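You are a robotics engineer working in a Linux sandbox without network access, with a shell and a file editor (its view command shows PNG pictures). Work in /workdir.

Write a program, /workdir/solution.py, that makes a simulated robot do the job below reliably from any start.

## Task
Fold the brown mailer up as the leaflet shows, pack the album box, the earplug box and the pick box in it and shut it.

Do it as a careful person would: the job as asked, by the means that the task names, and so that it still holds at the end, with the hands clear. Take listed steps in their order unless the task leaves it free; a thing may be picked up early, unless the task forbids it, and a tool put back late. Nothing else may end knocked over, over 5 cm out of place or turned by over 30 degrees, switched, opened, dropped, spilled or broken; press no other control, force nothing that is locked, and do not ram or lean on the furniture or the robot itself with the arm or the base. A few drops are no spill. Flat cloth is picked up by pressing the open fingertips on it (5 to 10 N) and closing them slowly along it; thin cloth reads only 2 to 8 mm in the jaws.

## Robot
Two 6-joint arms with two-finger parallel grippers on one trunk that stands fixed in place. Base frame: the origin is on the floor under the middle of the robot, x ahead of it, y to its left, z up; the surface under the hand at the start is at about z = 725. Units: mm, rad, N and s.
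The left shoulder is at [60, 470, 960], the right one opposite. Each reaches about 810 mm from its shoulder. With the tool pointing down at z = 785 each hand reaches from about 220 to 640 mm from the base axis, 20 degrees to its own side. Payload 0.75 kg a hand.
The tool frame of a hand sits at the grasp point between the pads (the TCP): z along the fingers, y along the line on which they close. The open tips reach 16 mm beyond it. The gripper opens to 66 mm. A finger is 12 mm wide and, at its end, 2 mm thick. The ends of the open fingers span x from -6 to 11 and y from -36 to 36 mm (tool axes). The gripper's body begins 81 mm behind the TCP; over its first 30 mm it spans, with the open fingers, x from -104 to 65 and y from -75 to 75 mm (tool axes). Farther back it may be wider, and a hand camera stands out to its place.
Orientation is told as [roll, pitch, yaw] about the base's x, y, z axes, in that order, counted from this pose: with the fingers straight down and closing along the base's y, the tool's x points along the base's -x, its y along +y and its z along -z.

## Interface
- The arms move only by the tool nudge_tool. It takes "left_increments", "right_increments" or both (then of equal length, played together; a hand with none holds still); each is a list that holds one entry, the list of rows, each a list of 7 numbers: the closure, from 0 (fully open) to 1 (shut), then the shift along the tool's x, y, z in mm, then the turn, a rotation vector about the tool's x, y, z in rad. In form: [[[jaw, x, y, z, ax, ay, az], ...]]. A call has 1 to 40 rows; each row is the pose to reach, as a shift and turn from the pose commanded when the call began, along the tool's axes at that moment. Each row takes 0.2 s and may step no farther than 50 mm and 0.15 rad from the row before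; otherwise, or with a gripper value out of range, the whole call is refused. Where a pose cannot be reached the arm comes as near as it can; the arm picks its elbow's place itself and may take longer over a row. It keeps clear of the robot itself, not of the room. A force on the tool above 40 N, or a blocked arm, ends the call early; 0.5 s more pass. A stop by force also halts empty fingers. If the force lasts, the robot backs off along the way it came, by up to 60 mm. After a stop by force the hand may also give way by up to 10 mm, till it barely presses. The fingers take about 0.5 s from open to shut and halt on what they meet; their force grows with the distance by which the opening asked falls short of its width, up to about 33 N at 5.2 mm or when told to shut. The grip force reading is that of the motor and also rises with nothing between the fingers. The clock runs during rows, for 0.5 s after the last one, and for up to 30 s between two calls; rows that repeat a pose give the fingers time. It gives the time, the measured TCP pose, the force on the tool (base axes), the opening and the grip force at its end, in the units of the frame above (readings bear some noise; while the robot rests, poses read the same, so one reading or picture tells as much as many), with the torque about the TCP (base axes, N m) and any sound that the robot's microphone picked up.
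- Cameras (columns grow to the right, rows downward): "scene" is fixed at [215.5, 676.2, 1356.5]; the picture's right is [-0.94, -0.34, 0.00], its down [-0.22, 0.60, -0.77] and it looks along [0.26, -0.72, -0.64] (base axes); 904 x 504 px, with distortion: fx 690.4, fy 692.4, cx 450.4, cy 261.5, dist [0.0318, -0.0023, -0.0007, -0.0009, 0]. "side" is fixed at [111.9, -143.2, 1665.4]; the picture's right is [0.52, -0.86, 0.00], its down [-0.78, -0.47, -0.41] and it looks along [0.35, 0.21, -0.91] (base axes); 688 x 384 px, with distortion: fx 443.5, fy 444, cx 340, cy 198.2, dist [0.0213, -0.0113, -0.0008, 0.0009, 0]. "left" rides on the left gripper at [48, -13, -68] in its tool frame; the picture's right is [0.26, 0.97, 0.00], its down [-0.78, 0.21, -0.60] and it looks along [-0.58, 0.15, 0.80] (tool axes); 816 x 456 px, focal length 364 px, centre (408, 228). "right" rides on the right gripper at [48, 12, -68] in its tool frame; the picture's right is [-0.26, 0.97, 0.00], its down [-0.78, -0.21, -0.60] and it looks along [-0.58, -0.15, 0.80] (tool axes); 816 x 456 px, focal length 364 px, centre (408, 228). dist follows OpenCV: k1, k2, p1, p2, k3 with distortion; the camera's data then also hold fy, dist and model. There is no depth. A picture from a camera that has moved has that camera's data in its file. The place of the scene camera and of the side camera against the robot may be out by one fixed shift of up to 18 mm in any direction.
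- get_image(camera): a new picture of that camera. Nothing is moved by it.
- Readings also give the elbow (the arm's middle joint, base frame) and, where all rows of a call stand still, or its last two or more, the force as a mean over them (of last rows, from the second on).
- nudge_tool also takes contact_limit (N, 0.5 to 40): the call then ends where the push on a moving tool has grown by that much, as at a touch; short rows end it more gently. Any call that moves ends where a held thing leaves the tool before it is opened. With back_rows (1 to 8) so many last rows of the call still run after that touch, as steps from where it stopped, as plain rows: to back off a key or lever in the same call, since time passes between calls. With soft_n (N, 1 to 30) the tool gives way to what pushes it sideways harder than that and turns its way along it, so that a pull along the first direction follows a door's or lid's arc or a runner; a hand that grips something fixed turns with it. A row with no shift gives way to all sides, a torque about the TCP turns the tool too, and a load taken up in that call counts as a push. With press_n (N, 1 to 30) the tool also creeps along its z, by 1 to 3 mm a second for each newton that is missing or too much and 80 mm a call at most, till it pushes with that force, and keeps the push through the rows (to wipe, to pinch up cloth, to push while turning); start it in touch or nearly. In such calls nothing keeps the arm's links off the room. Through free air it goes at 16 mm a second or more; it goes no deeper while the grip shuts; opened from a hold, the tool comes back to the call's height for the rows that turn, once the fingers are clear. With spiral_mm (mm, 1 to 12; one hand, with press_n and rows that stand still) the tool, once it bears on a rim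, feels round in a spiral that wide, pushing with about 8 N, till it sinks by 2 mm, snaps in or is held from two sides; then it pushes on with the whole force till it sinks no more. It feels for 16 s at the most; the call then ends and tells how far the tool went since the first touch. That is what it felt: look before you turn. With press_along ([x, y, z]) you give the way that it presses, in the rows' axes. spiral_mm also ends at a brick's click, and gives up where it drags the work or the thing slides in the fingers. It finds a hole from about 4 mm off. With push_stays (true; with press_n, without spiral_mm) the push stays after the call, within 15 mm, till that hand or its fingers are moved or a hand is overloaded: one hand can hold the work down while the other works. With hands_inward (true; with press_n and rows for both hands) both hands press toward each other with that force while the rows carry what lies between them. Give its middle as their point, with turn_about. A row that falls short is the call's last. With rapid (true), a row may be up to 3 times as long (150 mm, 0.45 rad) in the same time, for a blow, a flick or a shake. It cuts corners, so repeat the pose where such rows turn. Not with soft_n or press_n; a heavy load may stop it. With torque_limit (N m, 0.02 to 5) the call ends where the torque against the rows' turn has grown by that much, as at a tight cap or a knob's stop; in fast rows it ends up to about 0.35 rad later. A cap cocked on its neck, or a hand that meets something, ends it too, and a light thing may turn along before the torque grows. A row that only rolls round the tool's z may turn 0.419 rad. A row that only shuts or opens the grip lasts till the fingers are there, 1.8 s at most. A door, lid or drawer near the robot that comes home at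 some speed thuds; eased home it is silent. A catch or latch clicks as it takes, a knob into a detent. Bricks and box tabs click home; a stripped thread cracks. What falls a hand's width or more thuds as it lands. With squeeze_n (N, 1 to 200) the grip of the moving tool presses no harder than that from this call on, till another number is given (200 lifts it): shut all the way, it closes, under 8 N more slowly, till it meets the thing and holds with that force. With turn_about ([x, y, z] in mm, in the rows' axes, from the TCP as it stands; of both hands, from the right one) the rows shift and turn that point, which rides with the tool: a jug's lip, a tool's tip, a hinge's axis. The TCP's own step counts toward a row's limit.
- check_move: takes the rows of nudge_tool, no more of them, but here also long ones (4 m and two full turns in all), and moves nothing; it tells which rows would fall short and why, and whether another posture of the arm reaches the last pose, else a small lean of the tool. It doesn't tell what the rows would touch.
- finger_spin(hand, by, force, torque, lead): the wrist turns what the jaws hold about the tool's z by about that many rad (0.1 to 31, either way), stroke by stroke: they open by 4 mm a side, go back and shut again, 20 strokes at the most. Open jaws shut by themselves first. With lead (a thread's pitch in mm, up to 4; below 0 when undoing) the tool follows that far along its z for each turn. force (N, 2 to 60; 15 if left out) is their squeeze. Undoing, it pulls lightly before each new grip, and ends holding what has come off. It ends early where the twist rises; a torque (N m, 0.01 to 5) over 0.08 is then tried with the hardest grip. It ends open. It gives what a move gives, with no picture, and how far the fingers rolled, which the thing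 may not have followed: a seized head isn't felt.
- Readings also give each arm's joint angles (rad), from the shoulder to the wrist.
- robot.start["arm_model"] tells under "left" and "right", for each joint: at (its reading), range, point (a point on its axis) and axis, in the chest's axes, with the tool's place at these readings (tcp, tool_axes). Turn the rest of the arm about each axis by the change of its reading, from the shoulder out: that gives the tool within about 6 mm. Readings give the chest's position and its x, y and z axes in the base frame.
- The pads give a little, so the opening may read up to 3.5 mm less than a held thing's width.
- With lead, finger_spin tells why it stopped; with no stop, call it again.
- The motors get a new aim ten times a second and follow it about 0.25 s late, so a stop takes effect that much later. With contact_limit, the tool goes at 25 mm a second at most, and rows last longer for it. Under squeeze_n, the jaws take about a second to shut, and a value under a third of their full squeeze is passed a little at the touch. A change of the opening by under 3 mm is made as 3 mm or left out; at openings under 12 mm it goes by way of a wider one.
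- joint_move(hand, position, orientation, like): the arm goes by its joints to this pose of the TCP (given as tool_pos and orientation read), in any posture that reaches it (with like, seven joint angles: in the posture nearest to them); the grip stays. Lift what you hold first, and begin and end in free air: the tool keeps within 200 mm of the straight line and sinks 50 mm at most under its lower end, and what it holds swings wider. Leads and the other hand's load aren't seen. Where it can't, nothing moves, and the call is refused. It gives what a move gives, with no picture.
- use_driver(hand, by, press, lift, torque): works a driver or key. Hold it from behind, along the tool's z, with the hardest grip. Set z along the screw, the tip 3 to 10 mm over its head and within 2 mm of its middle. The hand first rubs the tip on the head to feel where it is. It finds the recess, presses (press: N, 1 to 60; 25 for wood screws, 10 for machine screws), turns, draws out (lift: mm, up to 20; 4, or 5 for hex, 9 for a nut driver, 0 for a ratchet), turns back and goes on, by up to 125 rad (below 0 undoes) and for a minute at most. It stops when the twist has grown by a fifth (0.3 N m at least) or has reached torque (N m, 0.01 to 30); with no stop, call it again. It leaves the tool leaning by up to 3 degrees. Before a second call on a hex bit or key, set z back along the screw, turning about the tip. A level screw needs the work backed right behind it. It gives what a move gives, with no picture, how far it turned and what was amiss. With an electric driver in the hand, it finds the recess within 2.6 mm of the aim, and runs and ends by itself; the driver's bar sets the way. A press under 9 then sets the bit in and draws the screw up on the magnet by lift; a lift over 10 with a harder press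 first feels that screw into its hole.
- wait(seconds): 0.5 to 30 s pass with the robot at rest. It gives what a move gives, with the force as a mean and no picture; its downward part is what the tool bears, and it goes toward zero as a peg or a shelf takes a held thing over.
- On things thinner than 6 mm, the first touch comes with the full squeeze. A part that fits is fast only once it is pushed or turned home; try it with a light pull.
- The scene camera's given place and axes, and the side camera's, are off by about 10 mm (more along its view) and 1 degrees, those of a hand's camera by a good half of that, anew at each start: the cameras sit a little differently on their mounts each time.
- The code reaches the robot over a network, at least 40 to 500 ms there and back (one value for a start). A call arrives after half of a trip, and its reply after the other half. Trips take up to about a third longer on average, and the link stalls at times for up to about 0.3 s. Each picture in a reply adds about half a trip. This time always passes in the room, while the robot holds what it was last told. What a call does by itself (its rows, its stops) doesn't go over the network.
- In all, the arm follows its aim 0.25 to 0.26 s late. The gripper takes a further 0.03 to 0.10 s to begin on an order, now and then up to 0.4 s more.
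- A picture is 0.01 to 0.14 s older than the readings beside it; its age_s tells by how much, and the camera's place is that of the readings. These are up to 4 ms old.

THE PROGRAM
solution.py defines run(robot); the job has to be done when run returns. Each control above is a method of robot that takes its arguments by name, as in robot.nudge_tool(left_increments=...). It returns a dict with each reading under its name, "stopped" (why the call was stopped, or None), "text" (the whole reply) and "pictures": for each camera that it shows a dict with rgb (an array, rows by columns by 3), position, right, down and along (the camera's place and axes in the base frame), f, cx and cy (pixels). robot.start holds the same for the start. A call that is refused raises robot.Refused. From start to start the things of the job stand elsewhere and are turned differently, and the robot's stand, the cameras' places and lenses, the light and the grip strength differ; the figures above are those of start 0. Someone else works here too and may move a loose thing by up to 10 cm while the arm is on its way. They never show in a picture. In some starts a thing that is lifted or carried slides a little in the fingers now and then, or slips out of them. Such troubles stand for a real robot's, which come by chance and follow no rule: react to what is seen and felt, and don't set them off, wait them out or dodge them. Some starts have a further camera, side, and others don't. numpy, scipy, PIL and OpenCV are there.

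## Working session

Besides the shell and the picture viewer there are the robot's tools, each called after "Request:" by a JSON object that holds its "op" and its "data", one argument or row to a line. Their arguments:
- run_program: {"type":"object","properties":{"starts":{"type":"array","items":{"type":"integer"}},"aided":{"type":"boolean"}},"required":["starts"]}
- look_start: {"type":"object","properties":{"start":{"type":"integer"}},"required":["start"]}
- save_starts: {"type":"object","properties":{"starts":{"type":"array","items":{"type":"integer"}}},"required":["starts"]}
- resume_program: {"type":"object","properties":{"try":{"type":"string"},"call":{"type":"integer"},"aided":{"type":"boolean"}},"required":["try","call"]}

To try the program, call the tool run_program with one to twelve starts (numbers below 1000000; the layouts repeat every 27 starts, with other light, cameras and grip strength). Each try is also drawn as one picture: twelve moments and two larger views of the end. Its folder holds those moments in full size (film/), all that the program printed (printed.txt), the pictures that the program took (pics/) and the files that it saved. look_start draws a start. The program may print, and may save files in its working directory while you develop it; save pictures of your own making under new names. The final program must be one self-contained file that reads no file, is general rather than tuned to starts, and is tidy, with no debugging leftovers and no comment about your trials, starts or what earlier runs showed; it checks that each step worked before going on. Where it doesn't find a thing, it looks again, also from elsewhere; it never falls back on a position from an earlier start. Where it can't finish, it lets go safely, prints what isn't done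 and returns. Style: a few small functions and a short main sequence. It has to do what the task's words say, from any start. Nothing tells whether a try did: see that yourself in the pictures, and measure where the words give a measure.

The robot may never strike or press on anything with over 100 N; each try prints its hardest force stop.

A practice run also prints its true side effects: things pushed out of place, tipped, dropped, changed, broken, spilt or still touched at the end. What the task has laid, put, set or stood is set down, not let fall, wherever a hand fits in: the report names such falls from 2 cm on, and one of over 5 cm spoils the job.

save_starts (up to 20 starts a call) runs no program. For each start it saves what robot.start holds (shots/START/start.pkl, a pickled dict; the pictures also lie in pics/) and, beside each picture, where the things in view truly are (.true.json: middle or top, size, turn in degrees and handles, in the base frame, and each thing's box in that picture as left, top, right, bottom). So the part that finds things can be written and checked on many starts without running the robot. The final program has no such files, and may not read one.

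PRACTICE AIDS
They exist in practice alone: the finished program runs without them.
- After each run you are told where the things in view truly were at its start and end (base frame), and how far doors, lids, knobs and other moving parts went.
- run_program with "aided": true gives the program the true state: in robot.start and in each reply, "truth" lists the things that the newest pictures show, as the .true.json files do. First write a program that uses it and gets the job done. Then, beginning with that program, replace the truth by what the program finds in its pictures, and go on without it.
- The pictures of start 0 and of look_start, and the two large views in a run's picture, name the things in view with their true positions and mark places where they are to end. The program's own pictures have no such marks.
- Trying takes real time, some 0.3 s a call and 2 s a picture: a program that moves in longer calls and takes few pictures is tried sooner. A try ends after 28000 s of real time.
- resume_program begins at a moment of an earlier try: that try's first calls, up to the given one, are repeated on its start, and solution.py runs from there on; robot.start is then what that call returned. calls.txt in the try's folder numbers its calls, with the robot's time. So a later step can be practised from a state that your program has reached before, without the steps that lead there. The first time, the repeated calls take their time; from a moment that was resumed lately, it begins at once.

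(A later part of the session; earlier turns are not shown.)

```bash
cd /workdir; cat s2/f_ops.py
```

```text
# ---------------------------------------------------------------- waypoints

FLAT, NONE = CARD + 0.2, (0, 0, 0)


def at(pose, point, axes, width, finger=0, push=NONE):
    """The waypoint that puts a fingertip (+1 or -1 along the tool's y; 0: between them) on a point of a thing's frame."""
    R = rz(pose[3]) @ axes
    return Step(placed(pose, point) - R @ [4, finger * width / 2, 0], R, float(width), rz(pose[3]) @ push)


def way(arm, point, axes, width=0, finger=0, push=NONE):
    """A waypoint in the mailer's frame, told as for the left hand and mirrored for the right one."""
    flip, (yaw, lean, toward) = np.array([1, arm.side, 1]), axes
    return at(arm.body.mailer, flip * point, tool(yaw * arm.side, lean, toward * arm.side), width, finger * arm.side, flip * push)


def off(arm, step, u=0, v=0, z=0):
    """A waypoint without its push, shifted along the mailer's axes, v toward the arm's own side."""
    return step._replace(p=step.p + rz(arm.body.mailer[3]) @ (u, v * arm.side, z), push=np.zeros(3))


def retire(*arms):
    """Takes hands to where they are out of the way and look at the mailer."""
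    arms[0].body.travel({arm: way(arm, (-20, 185, 165), (-90, 6, 90), 66) for arm in arms})


# ---------------------------------------------------------------- holding the blank down

def press(arms, spot, axes, width, push):
    body = arms[0].body
    body.travel({arm: way(arm, (spot[0], spot[1] + 25, 75), axes, width) for arm in arms})
    body.move({arm: [way(arm, (*spot, z), axes, width) for z in (35, 8)] for arm in arms}, 200, free=True)
    body.move({arm: [way(arm, (*spot, FLAT), axes, width, push=f) for f in (NONE, push)] for arm in arms}, 50)


def press_side(*arms, force=14):
    press(arms, (0, 144), (-90, 38, 90), 50, (0, 0, -force))


def let_go(*arms):
    arms[0].body.move({arm: [off(arm, arm.goal), off(arm, arm.goal, z=30), off(arm, arm.goal, v=30, z=80)] for arm in arms}, 180, rest=False)


def drag(body, goal):
    """Slides the mailer to another pose under the two hands that bear on it."""
    start, paths = body.mailer, {}
    poses = np.linspace(start, goal, 6)
    for arm in body.arms:
        own = rz(start[3]).T @ (arm.goal.p - start[:3])
        places = [placed(pose, own) for pose in poses]
        paths[arm] = [Step(p, rz(pose[3] - start[3]) @ arm.goal.R, arm.goal.width, 3.5 * d / max(np.linalg.norm(d), 1) - (0, 0, 6))
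                      for pose, p, d in zip(poses, places, np.gradient(places, axis=0))]
    body.move(paths, 60, hold=2, rest=False)
    body.mailer = goal


# ---------------------------------------------------------------- front and back wall

END = {"front": -1, "back": 1}


def prise_ear(arm, holder, wall):
    """Pushes a fingertip against the rim of a flat ear and swings the ear up by it, so that it stays a little raised."""
    u, rim, radius, axes = 82 * END[wall], 124.7, 44.7, (0, 25, 90)

    def on_rim(angle, force, down=0):
        c, s = np.cos(np.radians(angle)), np.sin(np.radians(angle))
        return way(arm, (u, rim - radius + radius * c + s, CARD / 2 + radius * s - c), axes, 40, 1, (0, -force * c, -force * s - down))
    press([holder], (u, 30), (-90, 25, 90), 46, (0, -4, -17))
    arm.travel(way(arm, (u, rim + 20, 60), axes, 40, 1))
    arm.move([way(arm, (u, rim + 7, z), axes, 40, 1) for z in (30, 6)], 200, free=True)
    arm.move([way(arm, (u, rim + 6, 0), axes, 40, 1, (0, 0, f)) for f in (0, -3)] + [on_rim(0, 0, 3), on_rim(0, 10, 3)], 30, rest=False)
    arm.move([on_rim(a, 10 - a / 15) for a in (4, 8, 12, 20, 30, 40, 57)], 22, rest=False)
    arm.move([off(arm, arm.goal), off(arm, arm.goal, v=25, z=8), off(arm, arm.goal, v=35, z=50)], 120, rest=False)
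    let_go(holder)
    arm.body.angles[wall + " ear", arm.side] = 24


def under_wall(arm, wall, angle):
    """The lower finger under the end of the front or back wall."""
    spot = 104 * END[wall], np.interp(angle, (0, 30, 60), (77, 73, 68))
    place, push = face({wall: angle}, wall, spot, np.interp(angle, (0, 15, 40), (0, 3.3, 2.6)))
    if wall == "front":
        axes = np.clip(angle - 20, 0, 75), np.interp(angle, (0, 90, 130), (53, 55, 42)), 90
    else:
        axes = -np.clip(angle - 50, 0, 25), np.interp(angle, (0, 30), (53, 60)), 90
    return way(arm, place + (0, 0, 1.5 * (angle < 5)), axes, 60, 1, push + (0, np.interp(angle, (0, 20, 60), (-4, -2, 0)), 0))


def raise_wall(arm, holder, wall):
    """Slides a finger under the raised ear and swings the wall up."""
    def low(v, z, push=NONE):
        return way(arm, (104 * END[wall], v, z), (0, 53, 90), 60, 1, push)
    press([holder], (-10, 25), (-90, 25, 90), 46, (0, -1, -16))
    arm.travel(low(150, 50))
    arm.move([low(142, 25), low(142, 4)], 150, free=True)
    arm.move([low(110, 2), low(90, 1.5, (0, -1, -1)), under_wall(arm, wall, 0)], 45, rest=False)
    arm.move([under_wall(arm, wall, a) for a in np.linspace(4, 72, 18)], 50, rest=False)
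    arm.move([off(arm, under_wall(arm, wall, a)) for a in (65, 45, 24)], 100)
    let_go(holder)
    arm.body.angles[wall] = 30
    if wall == "front":
        press_side(holder)
        arm.move([under_wall(arm, wall, a) for a in np.linspace(35, 130, 11)], 60, hold=4, rest=False)
        arm.move([off(arm, under_wall(arm, wall, a)) for a in (115, 95, 75, 55)], 120)
        let_go(holder)
        arm.body.angles[wall] = 65
    arm.move([off(arm, arm.goal, v=65, z=10), off(arm, arm.goal, v=95, z=40)], 150)


def swing_lid(arm):
    """Swings the back wall over by the far end of the lid."""
    def behind(angle, force):
        place, push = face({"back": angle}, "tuck", (232, 52), force)
        return way(arm, place, (-np.clip(angle, 0, 95), 60, 90), 40, 1, push)
    start = arm.body.angles["back"] - 5
    first, last = behind(start, 0), behind(66, 0)
    arm.travel(off(arm, first, -70, 130, 50))
    arm.move([off(arm, first, v=50), first], 200, free=True)
    arm.move([behind(a, 0.7) for a in np.linspace(start + 2, 135, 9)], 130, hold=6, rest=False)
    arm.move([behind(a, 0) for a in np.linspace(135, 66, 6)] + [off(arm, last, v=95), off(arm, last, -70, 140)], 200)
    arm.body.angles["back"] = 70


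# For each wall: its angle, the fingertips' distance from its crease and their v, the tool's axes, and the push.
OVERFOLD = {
    "back": [(56, 82, 62, (0, 60, 54), 0), (75, 82, 62, (0, 60, 50), 1), (105, 62, 50, (0, 55, 42), 2), (122, 60, 30, (0, 45, 35), 3),
             (135, 60, 15, (0, 35, 30), 4), (145, 60, 10, (0, 30, 30), 7), (155, 60, 10, (0, 28, 30), 11), (165, 60, 10, (0, 26, 30), 15)],
    "front": [(42, 56, 45, (0, 40, 95), 0), (70, 52, 45, (0, 30, 95), 1), (100, 55, 35, (0, 22, 130), 2.5), (122, 58, 20, (0, 28, 165), 3),
              (135, 58, 10, (0, 32, 170), 4), (145, 58, 5, (0, 35, 175), 7), (155, 58, 5, (0, 37, 175), 11), (165, 58, 5, (0, 38, 175), 15)]}


def on_wall(arm, wall, angle, r, v, axes, force):
    place, push = face({wall: angle}, wall, ((49 + r) * END[wall], v), force)
    return way(arm, place, axes, push=push)


def overfold(arm, wall):
    """Presses a wall far beyond upright, so that it springs back to about upright."""
    path = [on_wall(arm, wall, *row) for row in OVERFOLD[wall]]
    arm.travel(off(arm, path[0], -20 * (wall == "back"), 140, 50))
    arm.move([off(arm, path[0], v=100, z=35), off(arm, path[0], v=40, z=8), path[0]], 200, free=True)
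    arm.move(path[1:5], 80, rest=False)
    arm.move(path[5:], 15, hold=15, rest=False)
    arm.move([off(arm, step) for step in path[:0:-1]] + [off(arm, path[1], v=110, z=45), off(arm, path[1], -30 * (wall == "back"), 150, 50)], 140)
    arm.body.angles.update({wall: 88, (wall + " ear", 1): -35, (wall + " ear", -1): -35})


def stand_back(arm, angle):
    """Pushes the back wall upright again."""
    def behind(back, toward, force):
        place, push = face({"back": back, "lid": 4}, "lid", (131, 62), force)
        return way(arm, place, (0, 60, toward), push=push)
    path = [behind(64, 54, 0), behind(78, 50, 0.5), behind(angle, 46, 1)]
    aside = [off(arm, path[0], -45, 185, 25), off(arm, path[0], v=120, z=25)]
    arm.travel(aside[0])
    arm.move([aside[1], off(arm, path[0], v=40), path[0]], 200)
    arm.move(path[1:], 80, hold=10, rest=False)
    arm.move([off(arm, path[1]), off(arm, path[0], v=30), *aside[::-1]], 150)
    arm.body.angles["back"] = 85


# ---------------------------------------------------------------- ears and side walls

def on_front(arm, z, width, push=0):
    return way(arm, (-50.5, 36 + 0.6 * (z - 50), z), (-90, 33, 90), width, push=(0, 0, -push))


def grip_front(arm):
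    """Takes the front wall between the fingers and bears down on it."""
    arm.travel(off(arm, on_front(arm, 105, 50), v=40, z=15))
    arm.move([on_front(arm, z, 50) for z in (105, 50)], 200, free=True)
    arm.move([on_front(arm, 50, 0)], 60, hold=2, squeeze_n=200)
    arm.move([on_front(arm, 50, 0, 12)])


def leave_front(arm):
    held = off(arm, arm.goal)
    opened = held._replace(width=30.0)
    arm.move([held])
    arm.move([opened, opened._replace(width=31.0), off(arm, opened, v=36, z=60), off(arm, opened, v=80, z=80)], 150)


def on_ear(arm, wall, angle, force=0.0):
    ear = wall + " ear", 1
    if wall == "front":
        place, push = face({wall: 90, ear: angle}, ear, (-80, 114), force)
        return way(arm, place - (np.interp(angle, (0, 60, 135), (6, 5, 0)), 0, 0), (5, 56, 98), push=push)
    place, push = face({wall: 86 + 5.5 * force * np.cos(np.radians(angle)), ear: angle}, ear, (73, 114), force)
    return way(arm, place + (np.interp(angle, (0, 60, 135), (4, 3, 0)), 0, 0), (-60, 60, np.interp(angle, (0, 90), (95, 110))), push=push)


def fold_ear(arm, wall):
    first, last = on_ear(arm, wall, -68), on_ear(arm, wall, 70)
    arm.travel(off(arm, first, v=100, z=50))
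    arm.move([off(arm, first, v=45, z=10), first], 200, free=True)
    arm.move([on_ear(arm, wall, a, 2) for a in np.linspace(-40, 139 + 3 * END[wall], 14)], 50, hold=12, rest=False)
    arm.move([on_ear(arm, wall, a) for a in (120, 95)] + [last, off(arm, last, v=55, z=20), off(arm, last, v=120, z=55)], 130)
    arm.body.angles[wall + " ear", arm.side] = 75


def side_angles(outer, rolled, side=1):
    top = min(0.75 * rolled, 90)
    return {("outer", side): outer, ("top", side): top, ("inner", side): rolled - top}


def under_side(arm, angle, force=0.0):
    place, push = face(side_angles(angle, min(angle, 12) * force), ("inner", 1), (-15, 208), force)
    return way(arm, place, (0, 53, 90), 56, 1, push)


def raise_side(arm, holder):
    """The holder lifts the mailer, so that a finger gets under the side wall's end; that finger swings the wall up."""
    def low(v, z):
        return way(arm, (-15, v, z), (0, 53, 90), 56, 1)
    body, held = arm.body, holder.goal
    tilt = rz(body.mailer[3]) @ rx(np.radians(6) * arm.side) @ rz(-body.mailer[3])
    arm.travel(low(250, 70))
    body.move({holder: [off(holder, held), off(holder, held, z=16)._replace(R=tilt @ held.R)], arm: [low(250, 50), low(250, 5)]}, 150)
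    arm.move([low(208, 4)])
    body.move({holder: [off(holder, held), held], arm: [under_side(arm, a) for a in (6, 10)]}, 60, rest=False)
    arm.move([under_side(arm, a, 1) for a in np.linspace(20, 88, 8)], rest=False)
    arm.move([under_side(arm, a) for a in (70, 45)] + [off(arm, under_side(arm, 45), v=55)], 200)
    body.angles.update(side_angles(42, 0, arm.side))


def leaning(out, back):
    """The axes of a hand that closes along v and leans to its own side and toward the robot by these angles."""
    R = rx(-np.radians(out)) @ ry(-np.radians(back))
    lean, toward = np.degrees(np.arccos(R[2, 2])), np.degrees(np.arctan2(R[1, 2], R[0, 2]))
    return np.degrees(rotvec((tool(0, lean, toward) @ DOWN).T @ R)[2]), lean, toward


def rolling(arm, outer, rolled, force=2.0):
    """One finger on the inner wall; the hand twists so that the other one ends outside of the outer wall."""
    spot = np.interp(rolled, (30, 110), (0, 10)), np.interp(rolled, (10, 70, 110, 160), (208, 200, 200, 204))
    place, push = face(side_angles(outer, rolled), ("inner", 1), spot, force)
    out = np.interp(rolled, (0, 12, 45, 90, 135, 180), (56, 48, 30, 18, 10, 2))
    width = np.clip((90 - place[1]) / np.cos(np.radians(out)), 0, 64) + np.interp(rolled, (60, 90, 150), (64, 6, 0))
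    yaw, lean, toward = leaning(out, np.interp(rolled, (0, 45, 80, 110), (0, 5, 14, 20)))
    return way(arm, place, (yaw - np.interp(rolled, (0, 12, 50), (90, 120, 180)), lean, toward), min(width, 64), 1, push)


def astride(arm, z, width, v=80, push=0):
    return way(arm, (12, v, z), (-180, 19, 180), width, push=(0, 0, -push))


def roll_side(arm):
    """Stands the side wall up, rolls it over the ears and squeezes it flat."""
    first = rolling(arm, 34, 0, 0)
    arm.travel(off(arm, first, v=55, z=15))
    arm.move([off(arm, first, v=35, z=-5), first], 200)
    arm.move([rolling(arm, *row) for row in [(50, 3), (70, 10), (90, 12)]], 90, rest=False)
    arm.move([rolling(arm, 90, a) for a in (30, 45, 60, 75, 90)], 90, rest=False)
    arm.move([rolling(arm, 90, a) for a in (105, 120, 135, 150)] + [astride(arm, 15, 38, 66)], 60, rest=False)
    arm.move([astride(arm, 16, 24, 73), astride(arm, 18, 9), astride(arm, 18, 0)], 25, hold=3, squeeze_n=200)
    arm.body.angles.update({**side_angles(90, 180, arm.side), ("front ear", arm.side): 90, ("back ear", arm.side): 90})
    return "click" in arm.body.heard or seat(arm)


def seat(arm):
    """Slides the fingers down the rolled wall; tells whether its tab clicked into the slot."""
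    for squeeze in (11, 14, 17):
        arm.move([astride(arm, 18, 13)], 200)
        arm.move([astride(arm, 18, 0)], 200, hold=3, squeeze_n=squeeze)
        heard = arm.body.heard
        arm.move([astride(arm, 16, 0, push=10), astride(arm, 8, 0, push=10 + squeeze)], 20, hold=3)
        if "click" in heard + arm.body.heard:
            return True
    return False


def leave_side(arm):
    held = off(arm, arm.goal)
    opened = held._replace(width=30.0)
    arm.move([held, off(arm, opened, z=2)], squeeze_n=200)
    arm.move([off(arm, opened, -26, 0, 76), off(arm, opened, -34, 50, 102)], 200)


def open_lid(arm):
    """Bends the lid back, out of the way of the hands."""
    def inside(angle, force=0.0):
        place, push = face({"back": 89, "lid": angle}, "lid", (190, 50), -force)
        return way(arm, place, (-90, 55, 158), push=push)
    first = inside(22)
    arm.travel(off(arm, first, -40, 90))
    arm.move([off(arm, first, -25, 30), first], 200)
    arm.move([inside(a, 1) for a in np.linspace(5, -62, 6)], 80, hold=8, rest=False)
    arm.move([inside(a) for a in np.linspace(-62, 0, 4)] + [off(arm, first, -30, 110)], 150)
    arm.body.angles["lid"] = -27


# ---------------------------------------------------------------- the lid

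WING = "wing", 1
# A hold on a flap: the flap, the spot on it, the bearing from which the hand comes, and which finger is inside.
WING_HOLD, DRIVING_HOLD, TUCK_HOLD = (WING, (176, 114), 30, -1), (WING, (179, 107), 20, -1), ("tuck", (254, 54), 72, 1)


def on_side(arm, z, width, push=0):
    return way(arm, (-17 - 0.4 * (z - 58), 80, z), (-180, 25, 180), width, push=(0, 0, -push))


def grip_side(arm):
    arm.travel(off(arm, on_side(arm, 100, 36), v=70, z=20))
    arm.move([on_side(arm, z, 36) for z in (100, 58)], 150, free=True)
    arm.move([on_side(arm, 58, 0)], 200, hold=3, squeeze_n=8)
    arm.move([on_side(arm, 58, 0, 4)])


def on_flap(arm, hold, lid, angle, width=0, out=0, down=0):
    """The fingers astride of one of the lid's flaps."""
    flap, spot, bearing, sign = hold
    toward = np.cos(np.radians(bearing)), np.sin(np.radians(bearing)), 0
    own = np.array([(0, 0, 0), toward, (0, 0, 1)]) + (*spot, CARD / 2)
    place, behind, inside = folded({"back": 89, "lid": lid, flap: angle}, flap, own) * [1, arm.side, 1]
    y, z = (inside - place) * arm.side * sign, place - behind
    return at(arm.body.mailer, place - out * z, np.c_[np.cross(y, z), y, z], width, push=(0, 0, -down))


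def fold_flap(arm, hold, lid, top):
    """Pinches a flap of the lid, folds it to the top angle with the lid at that angle, and lets it spring back in the grip."""
    angles, flap = arm.body.angles, hold[0] if hold[0] == "tuck" else ("wing", arm.side)
    arm.move([on_flap(arm, hold, np.interp(a, (0, 45), (angles["lid"], lid)), a) for a in np.linspace(angles.get(flap, 0), top, 9)], 200, hold=8)
    arm.move([on_flap(arm, hold, lid, a) for a in np.linspace(top, top - 48, 5)], 200)
    angles.update({flap: top - 48, "lid": lid})


def pinch_flap(arm, hold):
    lid, angle = arm.body.angles["lid"], arm.body.angles.get(hold[0] if hold[0] == "tuck" else ("wing", arm.side), 0)
    first = on_flap(arm, hold, lid, angle, 66, 45)
    arm.travel(off(arm, first, -30, 50))
    arm.move([first, on_flap(arm, hold, lid, angle, 66)], 150, free=True)
    arm.move([on_flap(arm, hold, lid, angle)], 80, hold=2, squeeze_n=200)


def release_flap(arm, then, out=55):
    opened = off(arm, arm.goal)._replace(width=22.0)
    drawn = opened._replace(p=opened.p - out * opened.R[:, 2])
    arm.move([opened, drawn], 120)
    arm.move([off(arm, drawn, *then)], 200)


def on_wing(arm, lid, angle, r, force=0.0):
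    place, push = face({"back": 89, "lid": lid, WING: angle}, WING, (179, 72 + r), force)
    return way(arm, place, (0, 58, 90), push=push)


def lead_wings_in(driver, pusher):
    """One hand swings the lid down by the wing that it pinches, while the other one holds the other wing in."""
    def both(rows):
        return {driver: [on_flap(driver, DRIVING_HOLD, lid, 52 + 44 * t, down=down) for lid, t, down in rows],
                pusher: [on_wing(pusher, lid, 62 + 35 * t, 33, 2 * t) for lid, t, down in rows]}
    body, start = driver.body, driver.body.angles["lid"]
    first = on_wing(pusher, start, 35, 36)
    pusher.travel(off(pusher, first, v=50))
    pusher.move([first, on_wing(pusher, start, 58, 34)], free=True)
    body.move(both([(start, t, 4) for t in (0, 0.3, 0.6, 1)]), hold=2, rest=False)
    body.move(both([(a, 1, 4) for a in np.linspace(start, 10, 4)] + [(20, 1, 3), (28, 1, 3), (36, 1, 2), (44, 1, 2)]), 80, hold=2, rest=False)
    body.move({pusher: [off(pusher, pusher.goal, v=70, z=10)], driver: [on_flap(driver, DRIVING_HOLD, 44, 90, down=2)]})
    body.angles.update({"lid": 42, ("wing", 1): 88, ("wing", -1): 88})


def on_lid(arm, angle, r, force=0.0, over=0.0):
    place, push = face({"back": 90, "lid": angle}, "lid", (120 + r, 0), 1)
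    return way(arm, place - over * push, (-30, 40, 62), push=force * push)


def back_lid(arm):
    """Sets the fingertips behind the lid's crease, where they keep the mailer from tipping."""
    lid = arm.body.angles["lid"]
    arm.travel(off(arm, on_lid(arm, lid, 24, over=20), -20, 130, 70))
    arm.move([on_lid(arm, lid, 24, over=over) for over in (20, 0)], free=True)


def before_tuck(arm, lid, tuck, force=0.0, over=0.0):
    place, push = face({"back": 90, "lid": lid, "tuck": tuck}, "tuck", (np.interp(tuck, (60, 110), (264, 256)), 0), 1)
    return way(arm, place - over * push, (0, 54, 180), push=force * push)


def tuck_in(arm, presser):
    """One hand holds the tuck flap in till its end is behind the front wall; the other one presses the lid down."""
    body, lid, tuck = arm.body, arm.body.angles["lid"], arm.body.angles["tuck"]
    first, stop = before_tuck(arm, lid, tuck, over=25), way(arm, (-52, 0, 55), (0, 54, 180))
    body.travel({arm: off(arm, first, 20, 70, 70), presser: off(presser, on_lid(presser, lid, 70, over=20), -20, 130, 30)})
    body.move({arm: [first], presser: [on_lid(presser, lid, 70, over=over) for over in (20, 3)]}, 120, free=True)
    rows = [(lid, tuck, 1), ((lid + 42) / 2, (tuck + 85) / 2, 1.5), (42, 85, 1.5)]
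    body.move({arm: [before_tuck(arm, *row) for row in rows], presser: [on_lid(presser, a, 70, over=2) for a, _, _ in rows]}, 40, rest=False)
    body.move({arm: [before_tuck(arm, 43, a, 2) for a in (98, 107, 115)], presser: [on_lid(presser, 43, 70, 2.5)]}, 40, hold=2, rest=False)
    body.move({arm: [before_tuck(arm, a, 112, 2) for a in (50, 57)], presser: [on_lid(presser, a, 70, 4) for a in (51, 59)]}, 30, hold=3, rest=False)
    arm.move([off(arm, arm.goal, -26, 0, 2), off(arm, stop, -10), stop], 60)
    presser.move([on_lid(presser, a, 70, 4) for a in (66, 74, 82, 91)] + [on_lid(presser, 92, 70, 7)], 40, hold=5)
    body.move({presser: [on_lid(presser, 90, 70, over=10), off(presser, on_lid(presser, 90, 70, over=90), v=130)],
               arm: [off(arm, stop, -12, 0, 10), off(arm, stop, 0, 70, 110)]}, 120)
    body.angles.update({"lid": 90, "tuck": 88})


# ---------------------------------------------------------------- the boxes

GRIP_HEIGHT = 6.0


def grasp_at(pose, hold, height=0.0):
    yaw, lean, turn = hold
    return at(pose + [0, 0, 0, turn], (0, 0, GRIP_HEIGHT + height), tool(yaw, lean, 180), 66)


def hold_for(arm, name, pose):
    """The first hold (the hand's yaw and lean on the box, and the box's end) that is easy to reach."""
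    kinds = [(0, 0), (0, 20)] if name == "album" else [(180, 10), (180, 17), (180, 25), (0, 25)]
    holds = [(yaw, lean, turn) for yaw, lean in kinds for turn in (0, np.pi)]
    return max(holds, key=lambda hold: min(*(arm.ease(grasp_at(pose, hold, height)) for height in (0, 90)), 15))


def pick_up(arm, name):
    pose = arm.body.boxes[name]
    hold = hold_for(arm, name, pose)
    arm.travel(grasp_at(pose, hold, 90))
    arm.body.robot.dev_box(arm, name, "hover")
    pose = arm.body.boxes[name]
    arm.move([grasp_at(pose, hold, 30)], 150, free=True)
    arm.body.robot.dev_box(arm, name, "low")
    pose = arm.body.boxes[name]
    arm.move([grasp_at(pose, hold, 20), grasp_at(pose, hold)], 120, free=True)
    arm.move([arm.goal._replace(width=0.0)], 200, hold=3, squeeze_n=15)
    arm.move([off(arm, arm.goal, z=60)], 150)
    arm.body.robot.dev_box(arm, name, "held")
    return hold


def set_down(arm, name, path):
    """Lowers the held box along the path, lets go of it and goes back."""
    path, width = [step._replace(width=0.0) for step in path], BOXES[name][1] + 7.0
    arm.travel(path[0])
    arm.move(path[1:-2], 150, free=True)
    arm.body.robot.dev_box(arm, name, "over")
    arm.move(path[-2:], 60)
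    arm.move([path[-1]._replace(width=width)], 400, hold=2)
    arm.move([step._replace(width=width) for step in path[::-1]], 130)


def way_in(arm, name, hold, level):
    """The path that takes a held box into the tray, onto so many others."""
    height = CARD + 16 * level + GRIP_HEIGHT + 2
    if name == "album":
        R, u, height = ry(np.radians(-9)) @ tool(-90 * arm.side, hold[1], 90 * arm.side), 6, height + 6
    else:
        lean = 22 if hold[0] == 0 else min(hold[1], 12)
        R, u, height = tool(hold[0], lean, 180), 4, height + 40 * np.sin(np.radians(hold[1] - lean))
    path = [at(arm.body.mailer, (u - back, 0, z), R, 0) for back, z in ((6, 110), (0, 90), (0, height + 8), (0, height))]
    return [off(arm, path[0], -20, 210, 10), *path]
```

```bash
cd /workdir; cat s2/g_main.py; cat src/devlog.py; cat lib2.py; cat build.py
```

```text
# ---------------------------------------------------------------- the job

SURVEY = [((-10, 125, 120), (-90, 0, 0)), ((-20, 130, 130), (-80, 25, 110)), ((-30, 110, 130), (-10, 0, 0)),
          ((0, 100, 130), (0, 25, 80)), ((50, 110, 130), (-120, 15, 20)), ((30, 160, 150), (-90, 12, -90))]
BENCH = np.array([368, 0, TABLE_Z, 0])


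def survey(body):
    """Finds the blank, and calibrates the arms and the cameras on its rim."""
    for arm in body.arms:
        body.jump(arm, Step(np.array([330, 300 * arm.side, 930.0]), tool(-60 * arm.side), 66.0))
    body.mailer = find_blank(look_round(body, *body.arms))
    sightings, site = [], body.mailer.copy()
    site[0], site[3] = max(site[0], 300), np.clip(site[3], -0.2, 0.2)
    for arm in body.arms:
        park = arm.goal
        for number, ((u, v, z), (yaw, lean, toward)) in enumerate(SURVEY):
            arm.travel(at(site, (u, v * arm.side, z), tool(yaw * arm.side, lean, toward * arm.side), 66), 180)
            view = look(body, arm.hand)
            sightings.append((view, match_blank(view, body.mailer, (20, 10, 5, 3, 3) if number else (40, 30, 20, 10, 5, 3, 3))))
            calibrate(body, sightings)
        arm.travel(park)
    look_round(body, *body.arms)


def until(body, action, lookers, needs):
    """Does a step, again if need be, till the pictures show its creases at the needed angles."""
    for _ in range(3):
        action()
        retire(*lookers)
        inspect(body, lookers, needs)
        if all(low <= body.angles[crease] <= high for crease, (low, high) in needs.items()):
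            return
    raise Failed(f"these creases did not stay folded: {list(needs)}")


def slide_to(body, goal, take_hold, within):
    for _ in range(4):
        miss = abs(body.mailer - goal)
        if max(miss[0], miss[1], 200 * miss[3]) < within:
            return
        take_hold()
        drag(body, goal)
        let_go(*body.arms)
        retire(*body.arms)
        inspect(body, body.arms)
    raise Failed("the blank could not be slid into place")


def lift_wall(body, wall, least):
    left, right = body.arms
    until(body, lambda: prise_ear(left, right, wall), body.arms, {(wall + " ear", 1): (12, 90)})
    until(body, lambda: raise_wall(left, right, wall), body.arms, {wall: (least, 100)})


def lift_back(body):
    retire(*body.arms)
    inspect(body, body.arms)
    goal = np.array([np.clip(body.mailer[0], 285, 335), 0, TABLE_Z, 0])
    slide_to(body, goal, lambda: press(body.arms, (84, 98), (-90, 25, 90), 44, (0, 0, -8)), 20)
    lift_wall(body, "back", 18)


def lift_front(body):
    slide_to(body, BENCH, lambda: press_side(*body.arms, force=8), 9)
    lift_wall(body, "front", 52)


def stand_walls(body):
    left, right = body.arms
    press_side(right)
    until(body, lambda: swing_lid(left), [left], {"back": (60, 100)})
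    until(body, lambda: overfold(left, "back"), [left], {"back": (79, 110)})
    until(body, lambda: overfold(left, "front"), [left], {"front": (80, 110)})
    let_go(right)
    retire(right)
    inspect(body, body.arms)


def fold_ears(body):
    for arm, holder in (body.arms, body.arms[::-1]):
        grip_front(holder)
        inspect(body, [arm])
        for wall in END:
            until(body, lambda: fold_ear(arm, wall), [arm], {(wall + " ear", arm.side): (52, 110)})
        if arm is body.left:
            leave_front(holder)
            retire(holder)
            inspect(body, body.arms)


def roll_right(body):
    left, right = body.arms
    until(body, lambda: raise_side(right, left), [right], {("outer", -1): (25, 70)})
    if body.angles["back"] < 82:
        until(body, lambda: stand_back(right, 85), [right], {"back": (81, 100)})
    if not roll_side(right):
        raise Failed("the right wall did not lock")
    right.move([astride(right, 7, 0, push=10)], 200, squeeze_n=200)
    leave_front(left)
    retire(left)
    inspect(body, [left])
    until(body, lambda: open_lid(left), [left], {"lid": (-60, -12)})
    leave_side(right)
    retire(right)
    inspect(body, body.arms)


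def roll_left(body):
    left, right = body.arms
    grip_front(right)
    inspect(body, [left])
    until(body, lambda: raise_side(left, right), [left], {("outer", 1): (25, 70)})
    if not roll_side(left):
        raise Failed("the left wall did not lock")
    leave_side(left)
    leave_front(right)
    retire(*body.arms)
    inspect(body, body.arms)


def pack(body):
    for level, name in enumerate(BOXES):
        arm = body.left if body.boxes[name][1] > 0 else body.right
        hold = pick_up(arm, name)
        set_down(arm, name, way_in(arm, name, hold, level))
        retire(arm)
        inspect(body, body.arms)


def fold_wings(body):
    left, right = body.arms
    grip_side(right)
    inspect(body, [left], ["lid"])
    pinch_flap(left, WING_HOLD)
    fold_flap(left, WING_HOLD, -15, 120)
    release_flap(left, (-20, 120, 0))
    leave_side(right)
    retire(*body.arms)
    inspect(body, body.arms, ["lid", WING])
    grip_side(left)
    inspect(body, [right], ["lid"])
    pinch_flap(right, DRIVING_HOLD)
    fold_flap(right, DRIVING_HOLD, -12, 100)
    leave_side(left)
    retire(left)
    inspect(body, [left], [WING])
    lead_wings_in(right, left)
    retire(left)
    inspect(body, [left], ["lid", WING])


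def shut(body):
    left, right = body.arms
    pinch_flap(left, TUCK_HOLD)
    release_flap(right, (0, 50, 25), 48)
    back_lid(right)
    fold_flap(left, TUCK_HOLD, 43, 98)
    release_flap(left, (40, 40, 110))
    right.move([on_lid(right, 30, 24, over=25), off(right, on_lid(right, 30, 24, over=25), -10, 140, 70)], 150)
    retire(*body.arms)
    inspect(body, body.arms, ["lid", "tuck"])
    tuck_in(left, right)
    retire(*body.arms)
    inspect(body, body.arms, ["lid"])


STAGES = [survey, clear_room, lift_back, lift_front, stand_walls, fold_ears, roll_right, roll_left, pack, fold_wings, shut]


def run(robot):
    body = Body(robot)
    for stage in STAGES:
        stage(body)


import pickle, base64


class Logged:
    """Development only: keeps every call and its reply."""
    def __init__(self, robot):
        self.r = robot; self.start = robot.start; self.Refused = robot.Refused
        self.log = [("start", {}, self.slim(robot.start))]
        self.truth = {}
        self.see(robot.start)
    def see(self, r):
        for t in r.get("truth") or []:
            self.truth[t["name"].replace("brown mailer ", "").replace("brown ", "")] = dict(t, call=len(self.log) - 1)
    def slim(self, r):
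        o = {k: v for k, v in r.items() if k != "pictures"}
        o["pictures"] = {c: {a: b for a, b in p.items() if a != "rgb"} for c, p in (r.get("pictures") or {}).items()}
        return o
    def __getattr__(self, name):
        def call(**k):
            try:
                r = getattr(self.r, name)(**k)
            except Exception as e:
                self.log.append((name, k, {"refused": str(e)})); raise
            self.log.append((name, k, self.slim(r))); self.see(r)
            return r
        return call
    def note(self, tag, **k):
        self.log[-1][2].setdefault("notes", []).append((tag, k))
    def save(self):
        pickle.dump(self.log, open("log.pkl", "wb"))


def short(n):
    n = n.replace("left ", "L").replace("right ", "R").replace("front ear", "fe").replace("back ear", "be").replace("lid wing", "wing").replace("wall top", "top")
    return n.replace(" wall", "").replace(" flap", "").replace("outer", "out").replace("inner", "in").replace(" ", "")


def angles(robot):
    now = len(robot.log) - 1
    m = robot.truth.get("mailer")
    if not m: return ""
    return f"M{m['centre'][0]:.0f},{m['centre'][1]:.0f},{m['yaw'] + 90:.0f}" + (f" t{m['tilt']:.0f} " if m['tilt'] else " ") + " ".join(
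        f"{short(n)}={t['now']:.0f}" for n, t in sorted(robot.truth.items()) if "now" in t and t["call"] == now and abs(t["now"]) > 1.4 and not (short(n)[1:] in ("fe", "be", "out") and abs(t["now"] - 89.6) < 0.7))


def true_mailer(robot):
    m = robot.truth["mailer"]
    return np.array([m["centre"][0], m["centre"][1], TABLE_Z, np.radians(m["yaw"] + 90)])


def checkpoint(body, name, **extra):
    extra.update(pose=body.mailer, offset=getattr(body, "offset", None))
    state = {a.hand: dict(vars(a), goal=tuple(a.goal)) for a in body.arms}
    body.robot.note("checkpoint", name=name, blob=base64.b64encode(pickle.dumps((state, extra))).decode())
    print("CHECKPOINT", name, len(body.robot.log) - 1)


def restore(body, blob):
    state, extra = pickle.loads(base64.b64decode(blob))
    for a in body.arms:
        vars(a).update(state[a.hand]); a.goal = Step(*a.goal)
    body.mailer, body.offset = extra['pose'], extra.get('offset')
    return extra


def report(body, tag, arms=(), *_):
    o = f"{len(body.robot.log) - 1} {tag}:"
    pose = getattr(body, "mailer", None)
    for a in arms if pose is not None else []:
        p, Rr = a.pose(); e = rz(pose[3]).T @ (p - a.goal[0]); p = rz(pose[3]).T @ (p + Rr @ [4, 0, 0] - pose[:3])
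        o += f" {a.hand[0]}({p[0]:.0f},{p[1]:.0f},{p[2]:.0f}) e({e[0]:.0f},{e[1]:.0f},{e[2]:.0f})"
    body.robot.note("report", tag_=tag, **{a.hand: a.pose() for a in body.arms})
    print(o, "|", angles(body.robot))


def run(robot):
    robot = Logged(robot)
    np.set_printoptions(precision=2, suppress=True, linewidth=200)
    try:
        main(robot)
    except Failed as e:
        print("FAILED", e)
    except Exception:
        import traceback; print(traceback.format_exc().replace('^', '').replace('~', '')[-600:])
    finally:
        robot.save()


def hinge(robot, name):
    return next((t["now"] for n, t in robot.truth.items() if "now" in t and short(n) == name), 0.0)


def follow(body):
    """Development only: moves body.mailer as the true mailer has moved."""
    if "mailer" not in body.robot.truth or globals().get("DRY"): return
    new = true_mailer(body.robot)
    if body.offset is None: body.offset = body.mailer - new
    body.mailer = new + body.offset


def say(body, tag, arm):
    report(body, f"{tag} w{arm.width} " + "".join(t for t in body.reply["text"].split("\n") if t.startswith("heard")), [arm])


def true_box(body, name):
    t = body.robot.truth.get(name + " box") or {"centre": {"album": (275, 307), "earplug": (574, -264), "pick": (545, 206)}[name], "yaw": {"album": 87, "earplug": 62, "pick": 86}[name]}
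    return np.array([*t["centre"][:2], TABLE_Z, np.radians(t["yaw"])])
import glob,pickle,json,os,sys
import numpy as np
np.set_printoptions(precision=2,suppress=True,linewidth=200)
def source(): return ''.join(open(f).read() for f in sorted(glob.glob('/workdir/s2/[a-y]_*.py')))
exec(compile(source().replace('STAGES = [','STAGES = lambda: ['),'lib','exec'),globals())
def shot(s):
    S=pickle.load(open(f'/workdir/shots/{s}/start.pkl','rb')); T={}
    for f in glob.glob(f'/workdir/shots/{s}/pics/*.true.json'):
        j=json.load(open(f)); j=j if isinstance(j,list) else j.get('things',j)
        for t in j: T[t['name'].replace(' box','').replace('brown ','')]=t
    P={n:np.array([*T[n]['centre'][:2],725,np.radians(T[n]['yaw']+90*(n=='mailer'))]) for n in ('mailer','album','earplug','pick') if n in T}
    return S,P
def perr(a,b,sym=360):
    return None if a is None else np.r_[(a-b)[:2],(np.degrees(a[3]-b[3])+sym/2)%sym-sym/2]
import sys,pickle,glob,re
# build.py exp.py [run checkpoint]
parts=['kin','motion','vision']+[p for p in ['model','common','ops'] if glob.glob(f'/workdir/src/{p}.py')]+['devlog']
src=''.join(open(f'/workdir/src/{p}.py').read() for p in parts)+open('/workdir/src/'+sys.argv[1]).read()
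blob=None
if len(sys.argv)>2:
    d=glob.glob(f'/workdir/runs/{sys.argv[2]}*')[0];L=pickle.load(open(d+'/log.pkl','rb'))
    calls=[l.split() for l in open(d+'/calls.txt')]
    for i,(n,k,r) in enumerate(L):
        for tag,c in r.get('notes',[]):
            if tag=='checkpoint' and c['name']==sys.argv[3]: blob=c['blob'];at=i
    last=int(calls[-1][0]);print('try',d.split('/')[-1],'call',last-(len(L)-1-at),'(log',at,'of',len(L)-1,', calls',last,')')
src+=f'\n\nBLOB = {blob!r}\nSTAGE = {(sys.argv[3] if blob else None)!r}\n'
open('/workdir/solution.py','w').write(src);compile(src,'solution.py','exec')
```

```bash
cd /workdir; cat dry.py dev.py shape.py; cat t1.py; ls runs | tail -5; ls runs/042*; cat runs/042*/calls.txt | tail -5
```

```text
# dry run of solution.py on a kinematic stand-in: reach and clearance warnings
from dev import *
import shape, io, contextlib
from scipy.spatial import cKDTree
class Fake:
    class Refused(Exception): pass
    def __init__(s,start,sent=None):
        s.start={k:v for k,v in start.items()}; s.last=dict(start); s.n=0; s.t=0; s.warn={}
        s.sent=sent or {h:fk(h,joints_of(start,h)) for h in SIDE}; s.w={h:start[h+'_gripper_width'] for h in SIDE}
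    def reply(s):
        r=dict(s.last); r['stopped']=None; r['text']=''; r['time']=s.t; r.pop('truth',None); r['pictures']={}
        for h in SIDE:
            q=ik(h,*s.sent[h]); k=-SIDE[h]; r[h+'_joint angles']=[k*q[0],q[1],0,q[2],k*q[3],q[4],k*q[5]]; r[h+'_gripper_width']=s.w[h]
        s.n+=1; return r
    def check(s,warn):
        P={}
        for h in SIDE:
            p,R=s.sent[h]; q=ik(h,p,R); w=np.linalg.norm(p-HAND*R[:,2]-shoulder(h))
            if w>585: warn[h+' reach']=min(warn.get(h+' reach',1e9),605-w)
            m=np.minimum(q-JOINT_RANGE[:,0],JOINT_RANGE[:,1]-q)
            for j in np.flatnonzero(m<0.1): warn[f'{h} j{j}']=min(warn.get(f'{h} j{j}',9),np.degrees(m[j]))
            if q[4]<0.12: warn[h+' wrist straight']=min(warn.get(h+' wrist straight',99),np.degrees(q[4]))
            P[h]=X=shape.hand(p+16*R[:,2],R,s.w[h],SIDE[h])
            d=np.linalg.norm(np.c_[np.maximum(X[:,0]-180,0),np.maximum(X[:,2]-833,0)],axis=1).min()
            if d<20: warn[h+' platform']=min(warn.get(h+' platform',99),d)
            z=shape.hand(p+16*R[:,2],R,s.w[h],SIDE[h],'body')[:,2].min()-725
            if z<12: warn[h+' body-table']=min(warn.get(h+' body-table',99),z)
        d=cKDTree(P['left']).query(P['right'],distance_upper_bound=30)[0].min()
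        if d<30: warn['hands']=min(warn.get('hands',99),d)
    def nudge_tool(s,left_increments=None,right_increments=None,**k):
        rows={h:r[0] for h,r in (('left',left_increments),('right',right_increments)) if r}; s0=dict(s.sent); warn={}
        for i in range(len(next(iter(rows.values())))):
            for h in rows:
                r=rows[h][i]; p,R=s0[h]; new=(p+R@r[1:4],R@rotmat(r[4:7]))
                if np.linalg.norm(new[0]-s.sent[h][0])>50 or np.linalg.norm(rotvec(s.sent[h][1].T@new[1]))>0.15: warn[h+' STEP']=i
                s.sent[h]=new; s.w[h]=66*(1-r[0])
            s.check(warn); s.t+=0.2
        s.t+=0.8
        for k,v in warn.items(): s.warn.setdefault(k,[]).append((s.n+1,round(float(v))))
        return s.reply()
    def joint_move(s,hand,position,orientation,**k):
        s.sent[hand]=(np.array(position),ori2R(orientation)); s.t+=3; return s.reply()
    def wait(s,seconds): s.t+=seconds; return s.reply()
if __name__=='__main__':
    ns={}; exec(compile(open('solution.py').read(),'solution.py','exec'),ns)
    start=pickle.load(open(f'shots/{sys.argv[1] if len(sys.argv)>1 else 21}/start.pkl','rb')); sent=None
    if ns.get('BLOB'):
        import base64; st=pickle.loads(base64.b64decode(ns['BLOB']))[0]; sent={h:st[h]['sent'] for h in SIDE}
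    f=Fake(start,sent); ns['look']=lambda *a,**k:None; ns['DRY']=True
    ns['report']=lambda body,tag,*a,**k: print(f.n,tag,end='; ') if os.environ.get('V') else 0
    ns['checkpoint']=lambda *a,**k:None
    ns['Logged'].save=lambda s:None
    ns['Arm'].aim=lambda s,q,*a:q
    ns['run'](f); print('\ntime',round(f.t),'calls',f.n)
    for k,v in f.warn.items(): print('!!',k,' '.join(f'{a}:{b}' for a,b in v)[:200])
import sys; sys.path.insert(0,'/workdir/src')
from kin import *
import pickle, glob, json, os
np.set_printoptions(precision=2,suppress=True,linewidth=200)
def load(run):
    d=glob.glob(f'/workdir/runs/{run}*')[0]
    L=pickle.load(open(d+'/log.pkl','rb'))
    files=sorted(f for f in glob.glob(d+'/pics/*.png'))
    by={}
    for f in files: by.setdefault(f[:-4].split('_')[-1],[]).append(f)
    cnt={c:0 for c in by}; last={}
    for n,k,r in L:
        if 'left_tool_pos' in r: last=r
        for c,p in r.get('pictures',{}).items():
            if c in by and cnt[c]<len(by[c]):
                p['file']=by[c][cnt[c]]; cnt[c]+=1; p['reading']=last; p['truth']=r.get('truth'); p['name']=c
    return L
def pics(L,names=None):
    out=[]
    for i,(n,k,r) in enumerate(L):
        for c,p in r.get('pictures',{}).items():
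            if 'file' in p and (names is None or c in names):
                p['rgb']=cv2.imread(p['file'])[:,:,::-1].copy(); p['call']=i; out.append(p)
    return out
def truth(r):
    return {t['name'].replace('brown mailer ','').replace('brown ',''):t for t in (r.get('truth') or [])}
def proj(p,X,R=None,c=None):
    R=np.array([p['right'],p['down'],p['along']]) if R is None else R
    c=p['position'] if c is None else c
    Y=(np.asarray(X,float)-c)@R.T
    x,y=Y[...,0]/Y[...,2],Y[...,1]/Y[...,2]
    if 'dist' in p:
        k1,k2,p1,p2,k3=p['dist']; r2=x*x+y*y; g=1+r2*(k1+r2*(k2+r2*k3))
        x,y=x*g+2*p1*x*y+p2*(r2+2*x*x),y*g+p1*(r2+2*y*y)+2*p2*x*y
    return np.stack([p['f']*x+p['cx'],p.get('fy',p['f'])*y+p['cy']],-1)
def lib(*extra):
    ns={}
    parts=['kin','motion','vision']+[p for p in ['model','common','ops'] if glob.glob(f'/workdir/src/{p}.py')]+['devlog']+list(extra)
    exec(compile(''.join(open(f'/workdir/src/{p}.py').read() for p in parts),'lib','exec'),ns); return ns
def ckpt(L,name=None):
    import base64
    for n,k,r in L:
        for tag,c in r.get('notes',[]):
            if tag=='checkpoint' and (name is None or c['name']==name): return pickle.loads(base64.b64decode(c['blob']))
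def arms_of(ns,L,state):
    A={h:ns['Arm'](h,L[0][2]) for h in SIDE}
    for h in A: vars(A[h]).update(state[h])
    return A
def view_of(ns,A,p):
    for a in A.values(): a.read(p['reading'])
    return ns['View'](p,A.get(p['name']))
def sent_of(L,state):
    S={h:state[h]['sent'] for h in SIDE};out=[]
    for n,k,r in L:
        for h in SIDE:
            if h+'_increments' in k:
                row=k[h+'_increments'][0][-1];p,R=S[h];S[h]=(p+R@row[1:4],R@rotmat(row[4:7]))
        out.append(dict(S))
    return out
import numpy as np
def boxpts(lo,hi,step=8):
    ax=[np.linspace(a,b,max(2,int((b-a)/step)+1)) for a,b in zip(lo,hi)]
    G=np.stack(np.meshgrid(*ax,indexing='ij'),-1).reshape(-1,3)
    return G[np.any((G==np.array(lo))|(G==np.array(hi)),axis=1)]
D=[0,20,40,60,92]
def finger(w,f):
    P=[]
    for d in np.r_[0:20:2,20:93:4]:
        o=np.interp(d,D,[1.5,12.5,22.5,26.5,26.5]);i=np.interp(d,D,[0,0,2,4.5,4.5]);a=np.interp(d,D,[-1,-12,-23,-31,-31]);b=np.interp(d,D,[9,12,17,25,25])
        for x in np.linspace(a,b,5):
            for y in (i,o): P.append((x,f*(w/2+y),-d))
    return np.array(P)
BODY={s:np.vstack([boxpts((-30,-76,-125),(20,76,-92)),boxpts((-104,-22,-140),(-60,22,-97)),boxpts((-60,-20,-150),(-30,20,-120)),boxpts((40,-13*s-18,-105),(65,-13*s+18,-84)),boxpts((-30,-30,-240),(30,30,-125),12)]) for s in (1,-1)}
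def hand(p,R,w,s,part=None):
    P={'fingers':np.vstack([finger(w,1),finger(w,-1)]),'body':BODY[int(s)]}
    return (np.vstack(list(P.values())) if part is None else P[part])@R.T+p
from lib2 import *
import time
E={}
for s in range(47):
    S,P=shot(s); V={c:View(p) for c,p in S['pictures'].items()}
    for key,cams in (('all',['scene','side','left','right']),('noside',['scene','left','right'])):
        vs=[V[c] for c in cams]; m=spot(vs,'mailer'); lo,hi=table_span(vs,m[1])
        E.setdefault(key+' span',[]).append((hi-lo,(hi+lo)/2,0))
        reg=(PLAN[...,1]>lo-20)&(PLAN[...,1]<hi+20)
        for n in P:
            e=perr(m if n=='mailer' else spot(vs,n,reg),P[n],360 if n=='mailer' else 180)
            if e is None or np.hypot(*e[:2])>35 or abs(e[2])>25: print(s,key,n,e)
            else: E.setdefault(key+' '+n,[]).append(e)
for k,e in E.items(): print(k,np.percentile(np.abs(e) if 'span' not in k else e,[0,10,50,90,100],axis=0).T.round().tolist())
038_start21
039_start21
040_start21
041_start21
042_start21
calls.txt
film
film.png
log.pkl
pics
printed.txt
solution.py
326 1036.8 s nudge_tool
327 1040.0 s nudge_tool
328 1043.3 s nudge_tool
329 1054.0 s wait
330 1054.2 s get_image
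```

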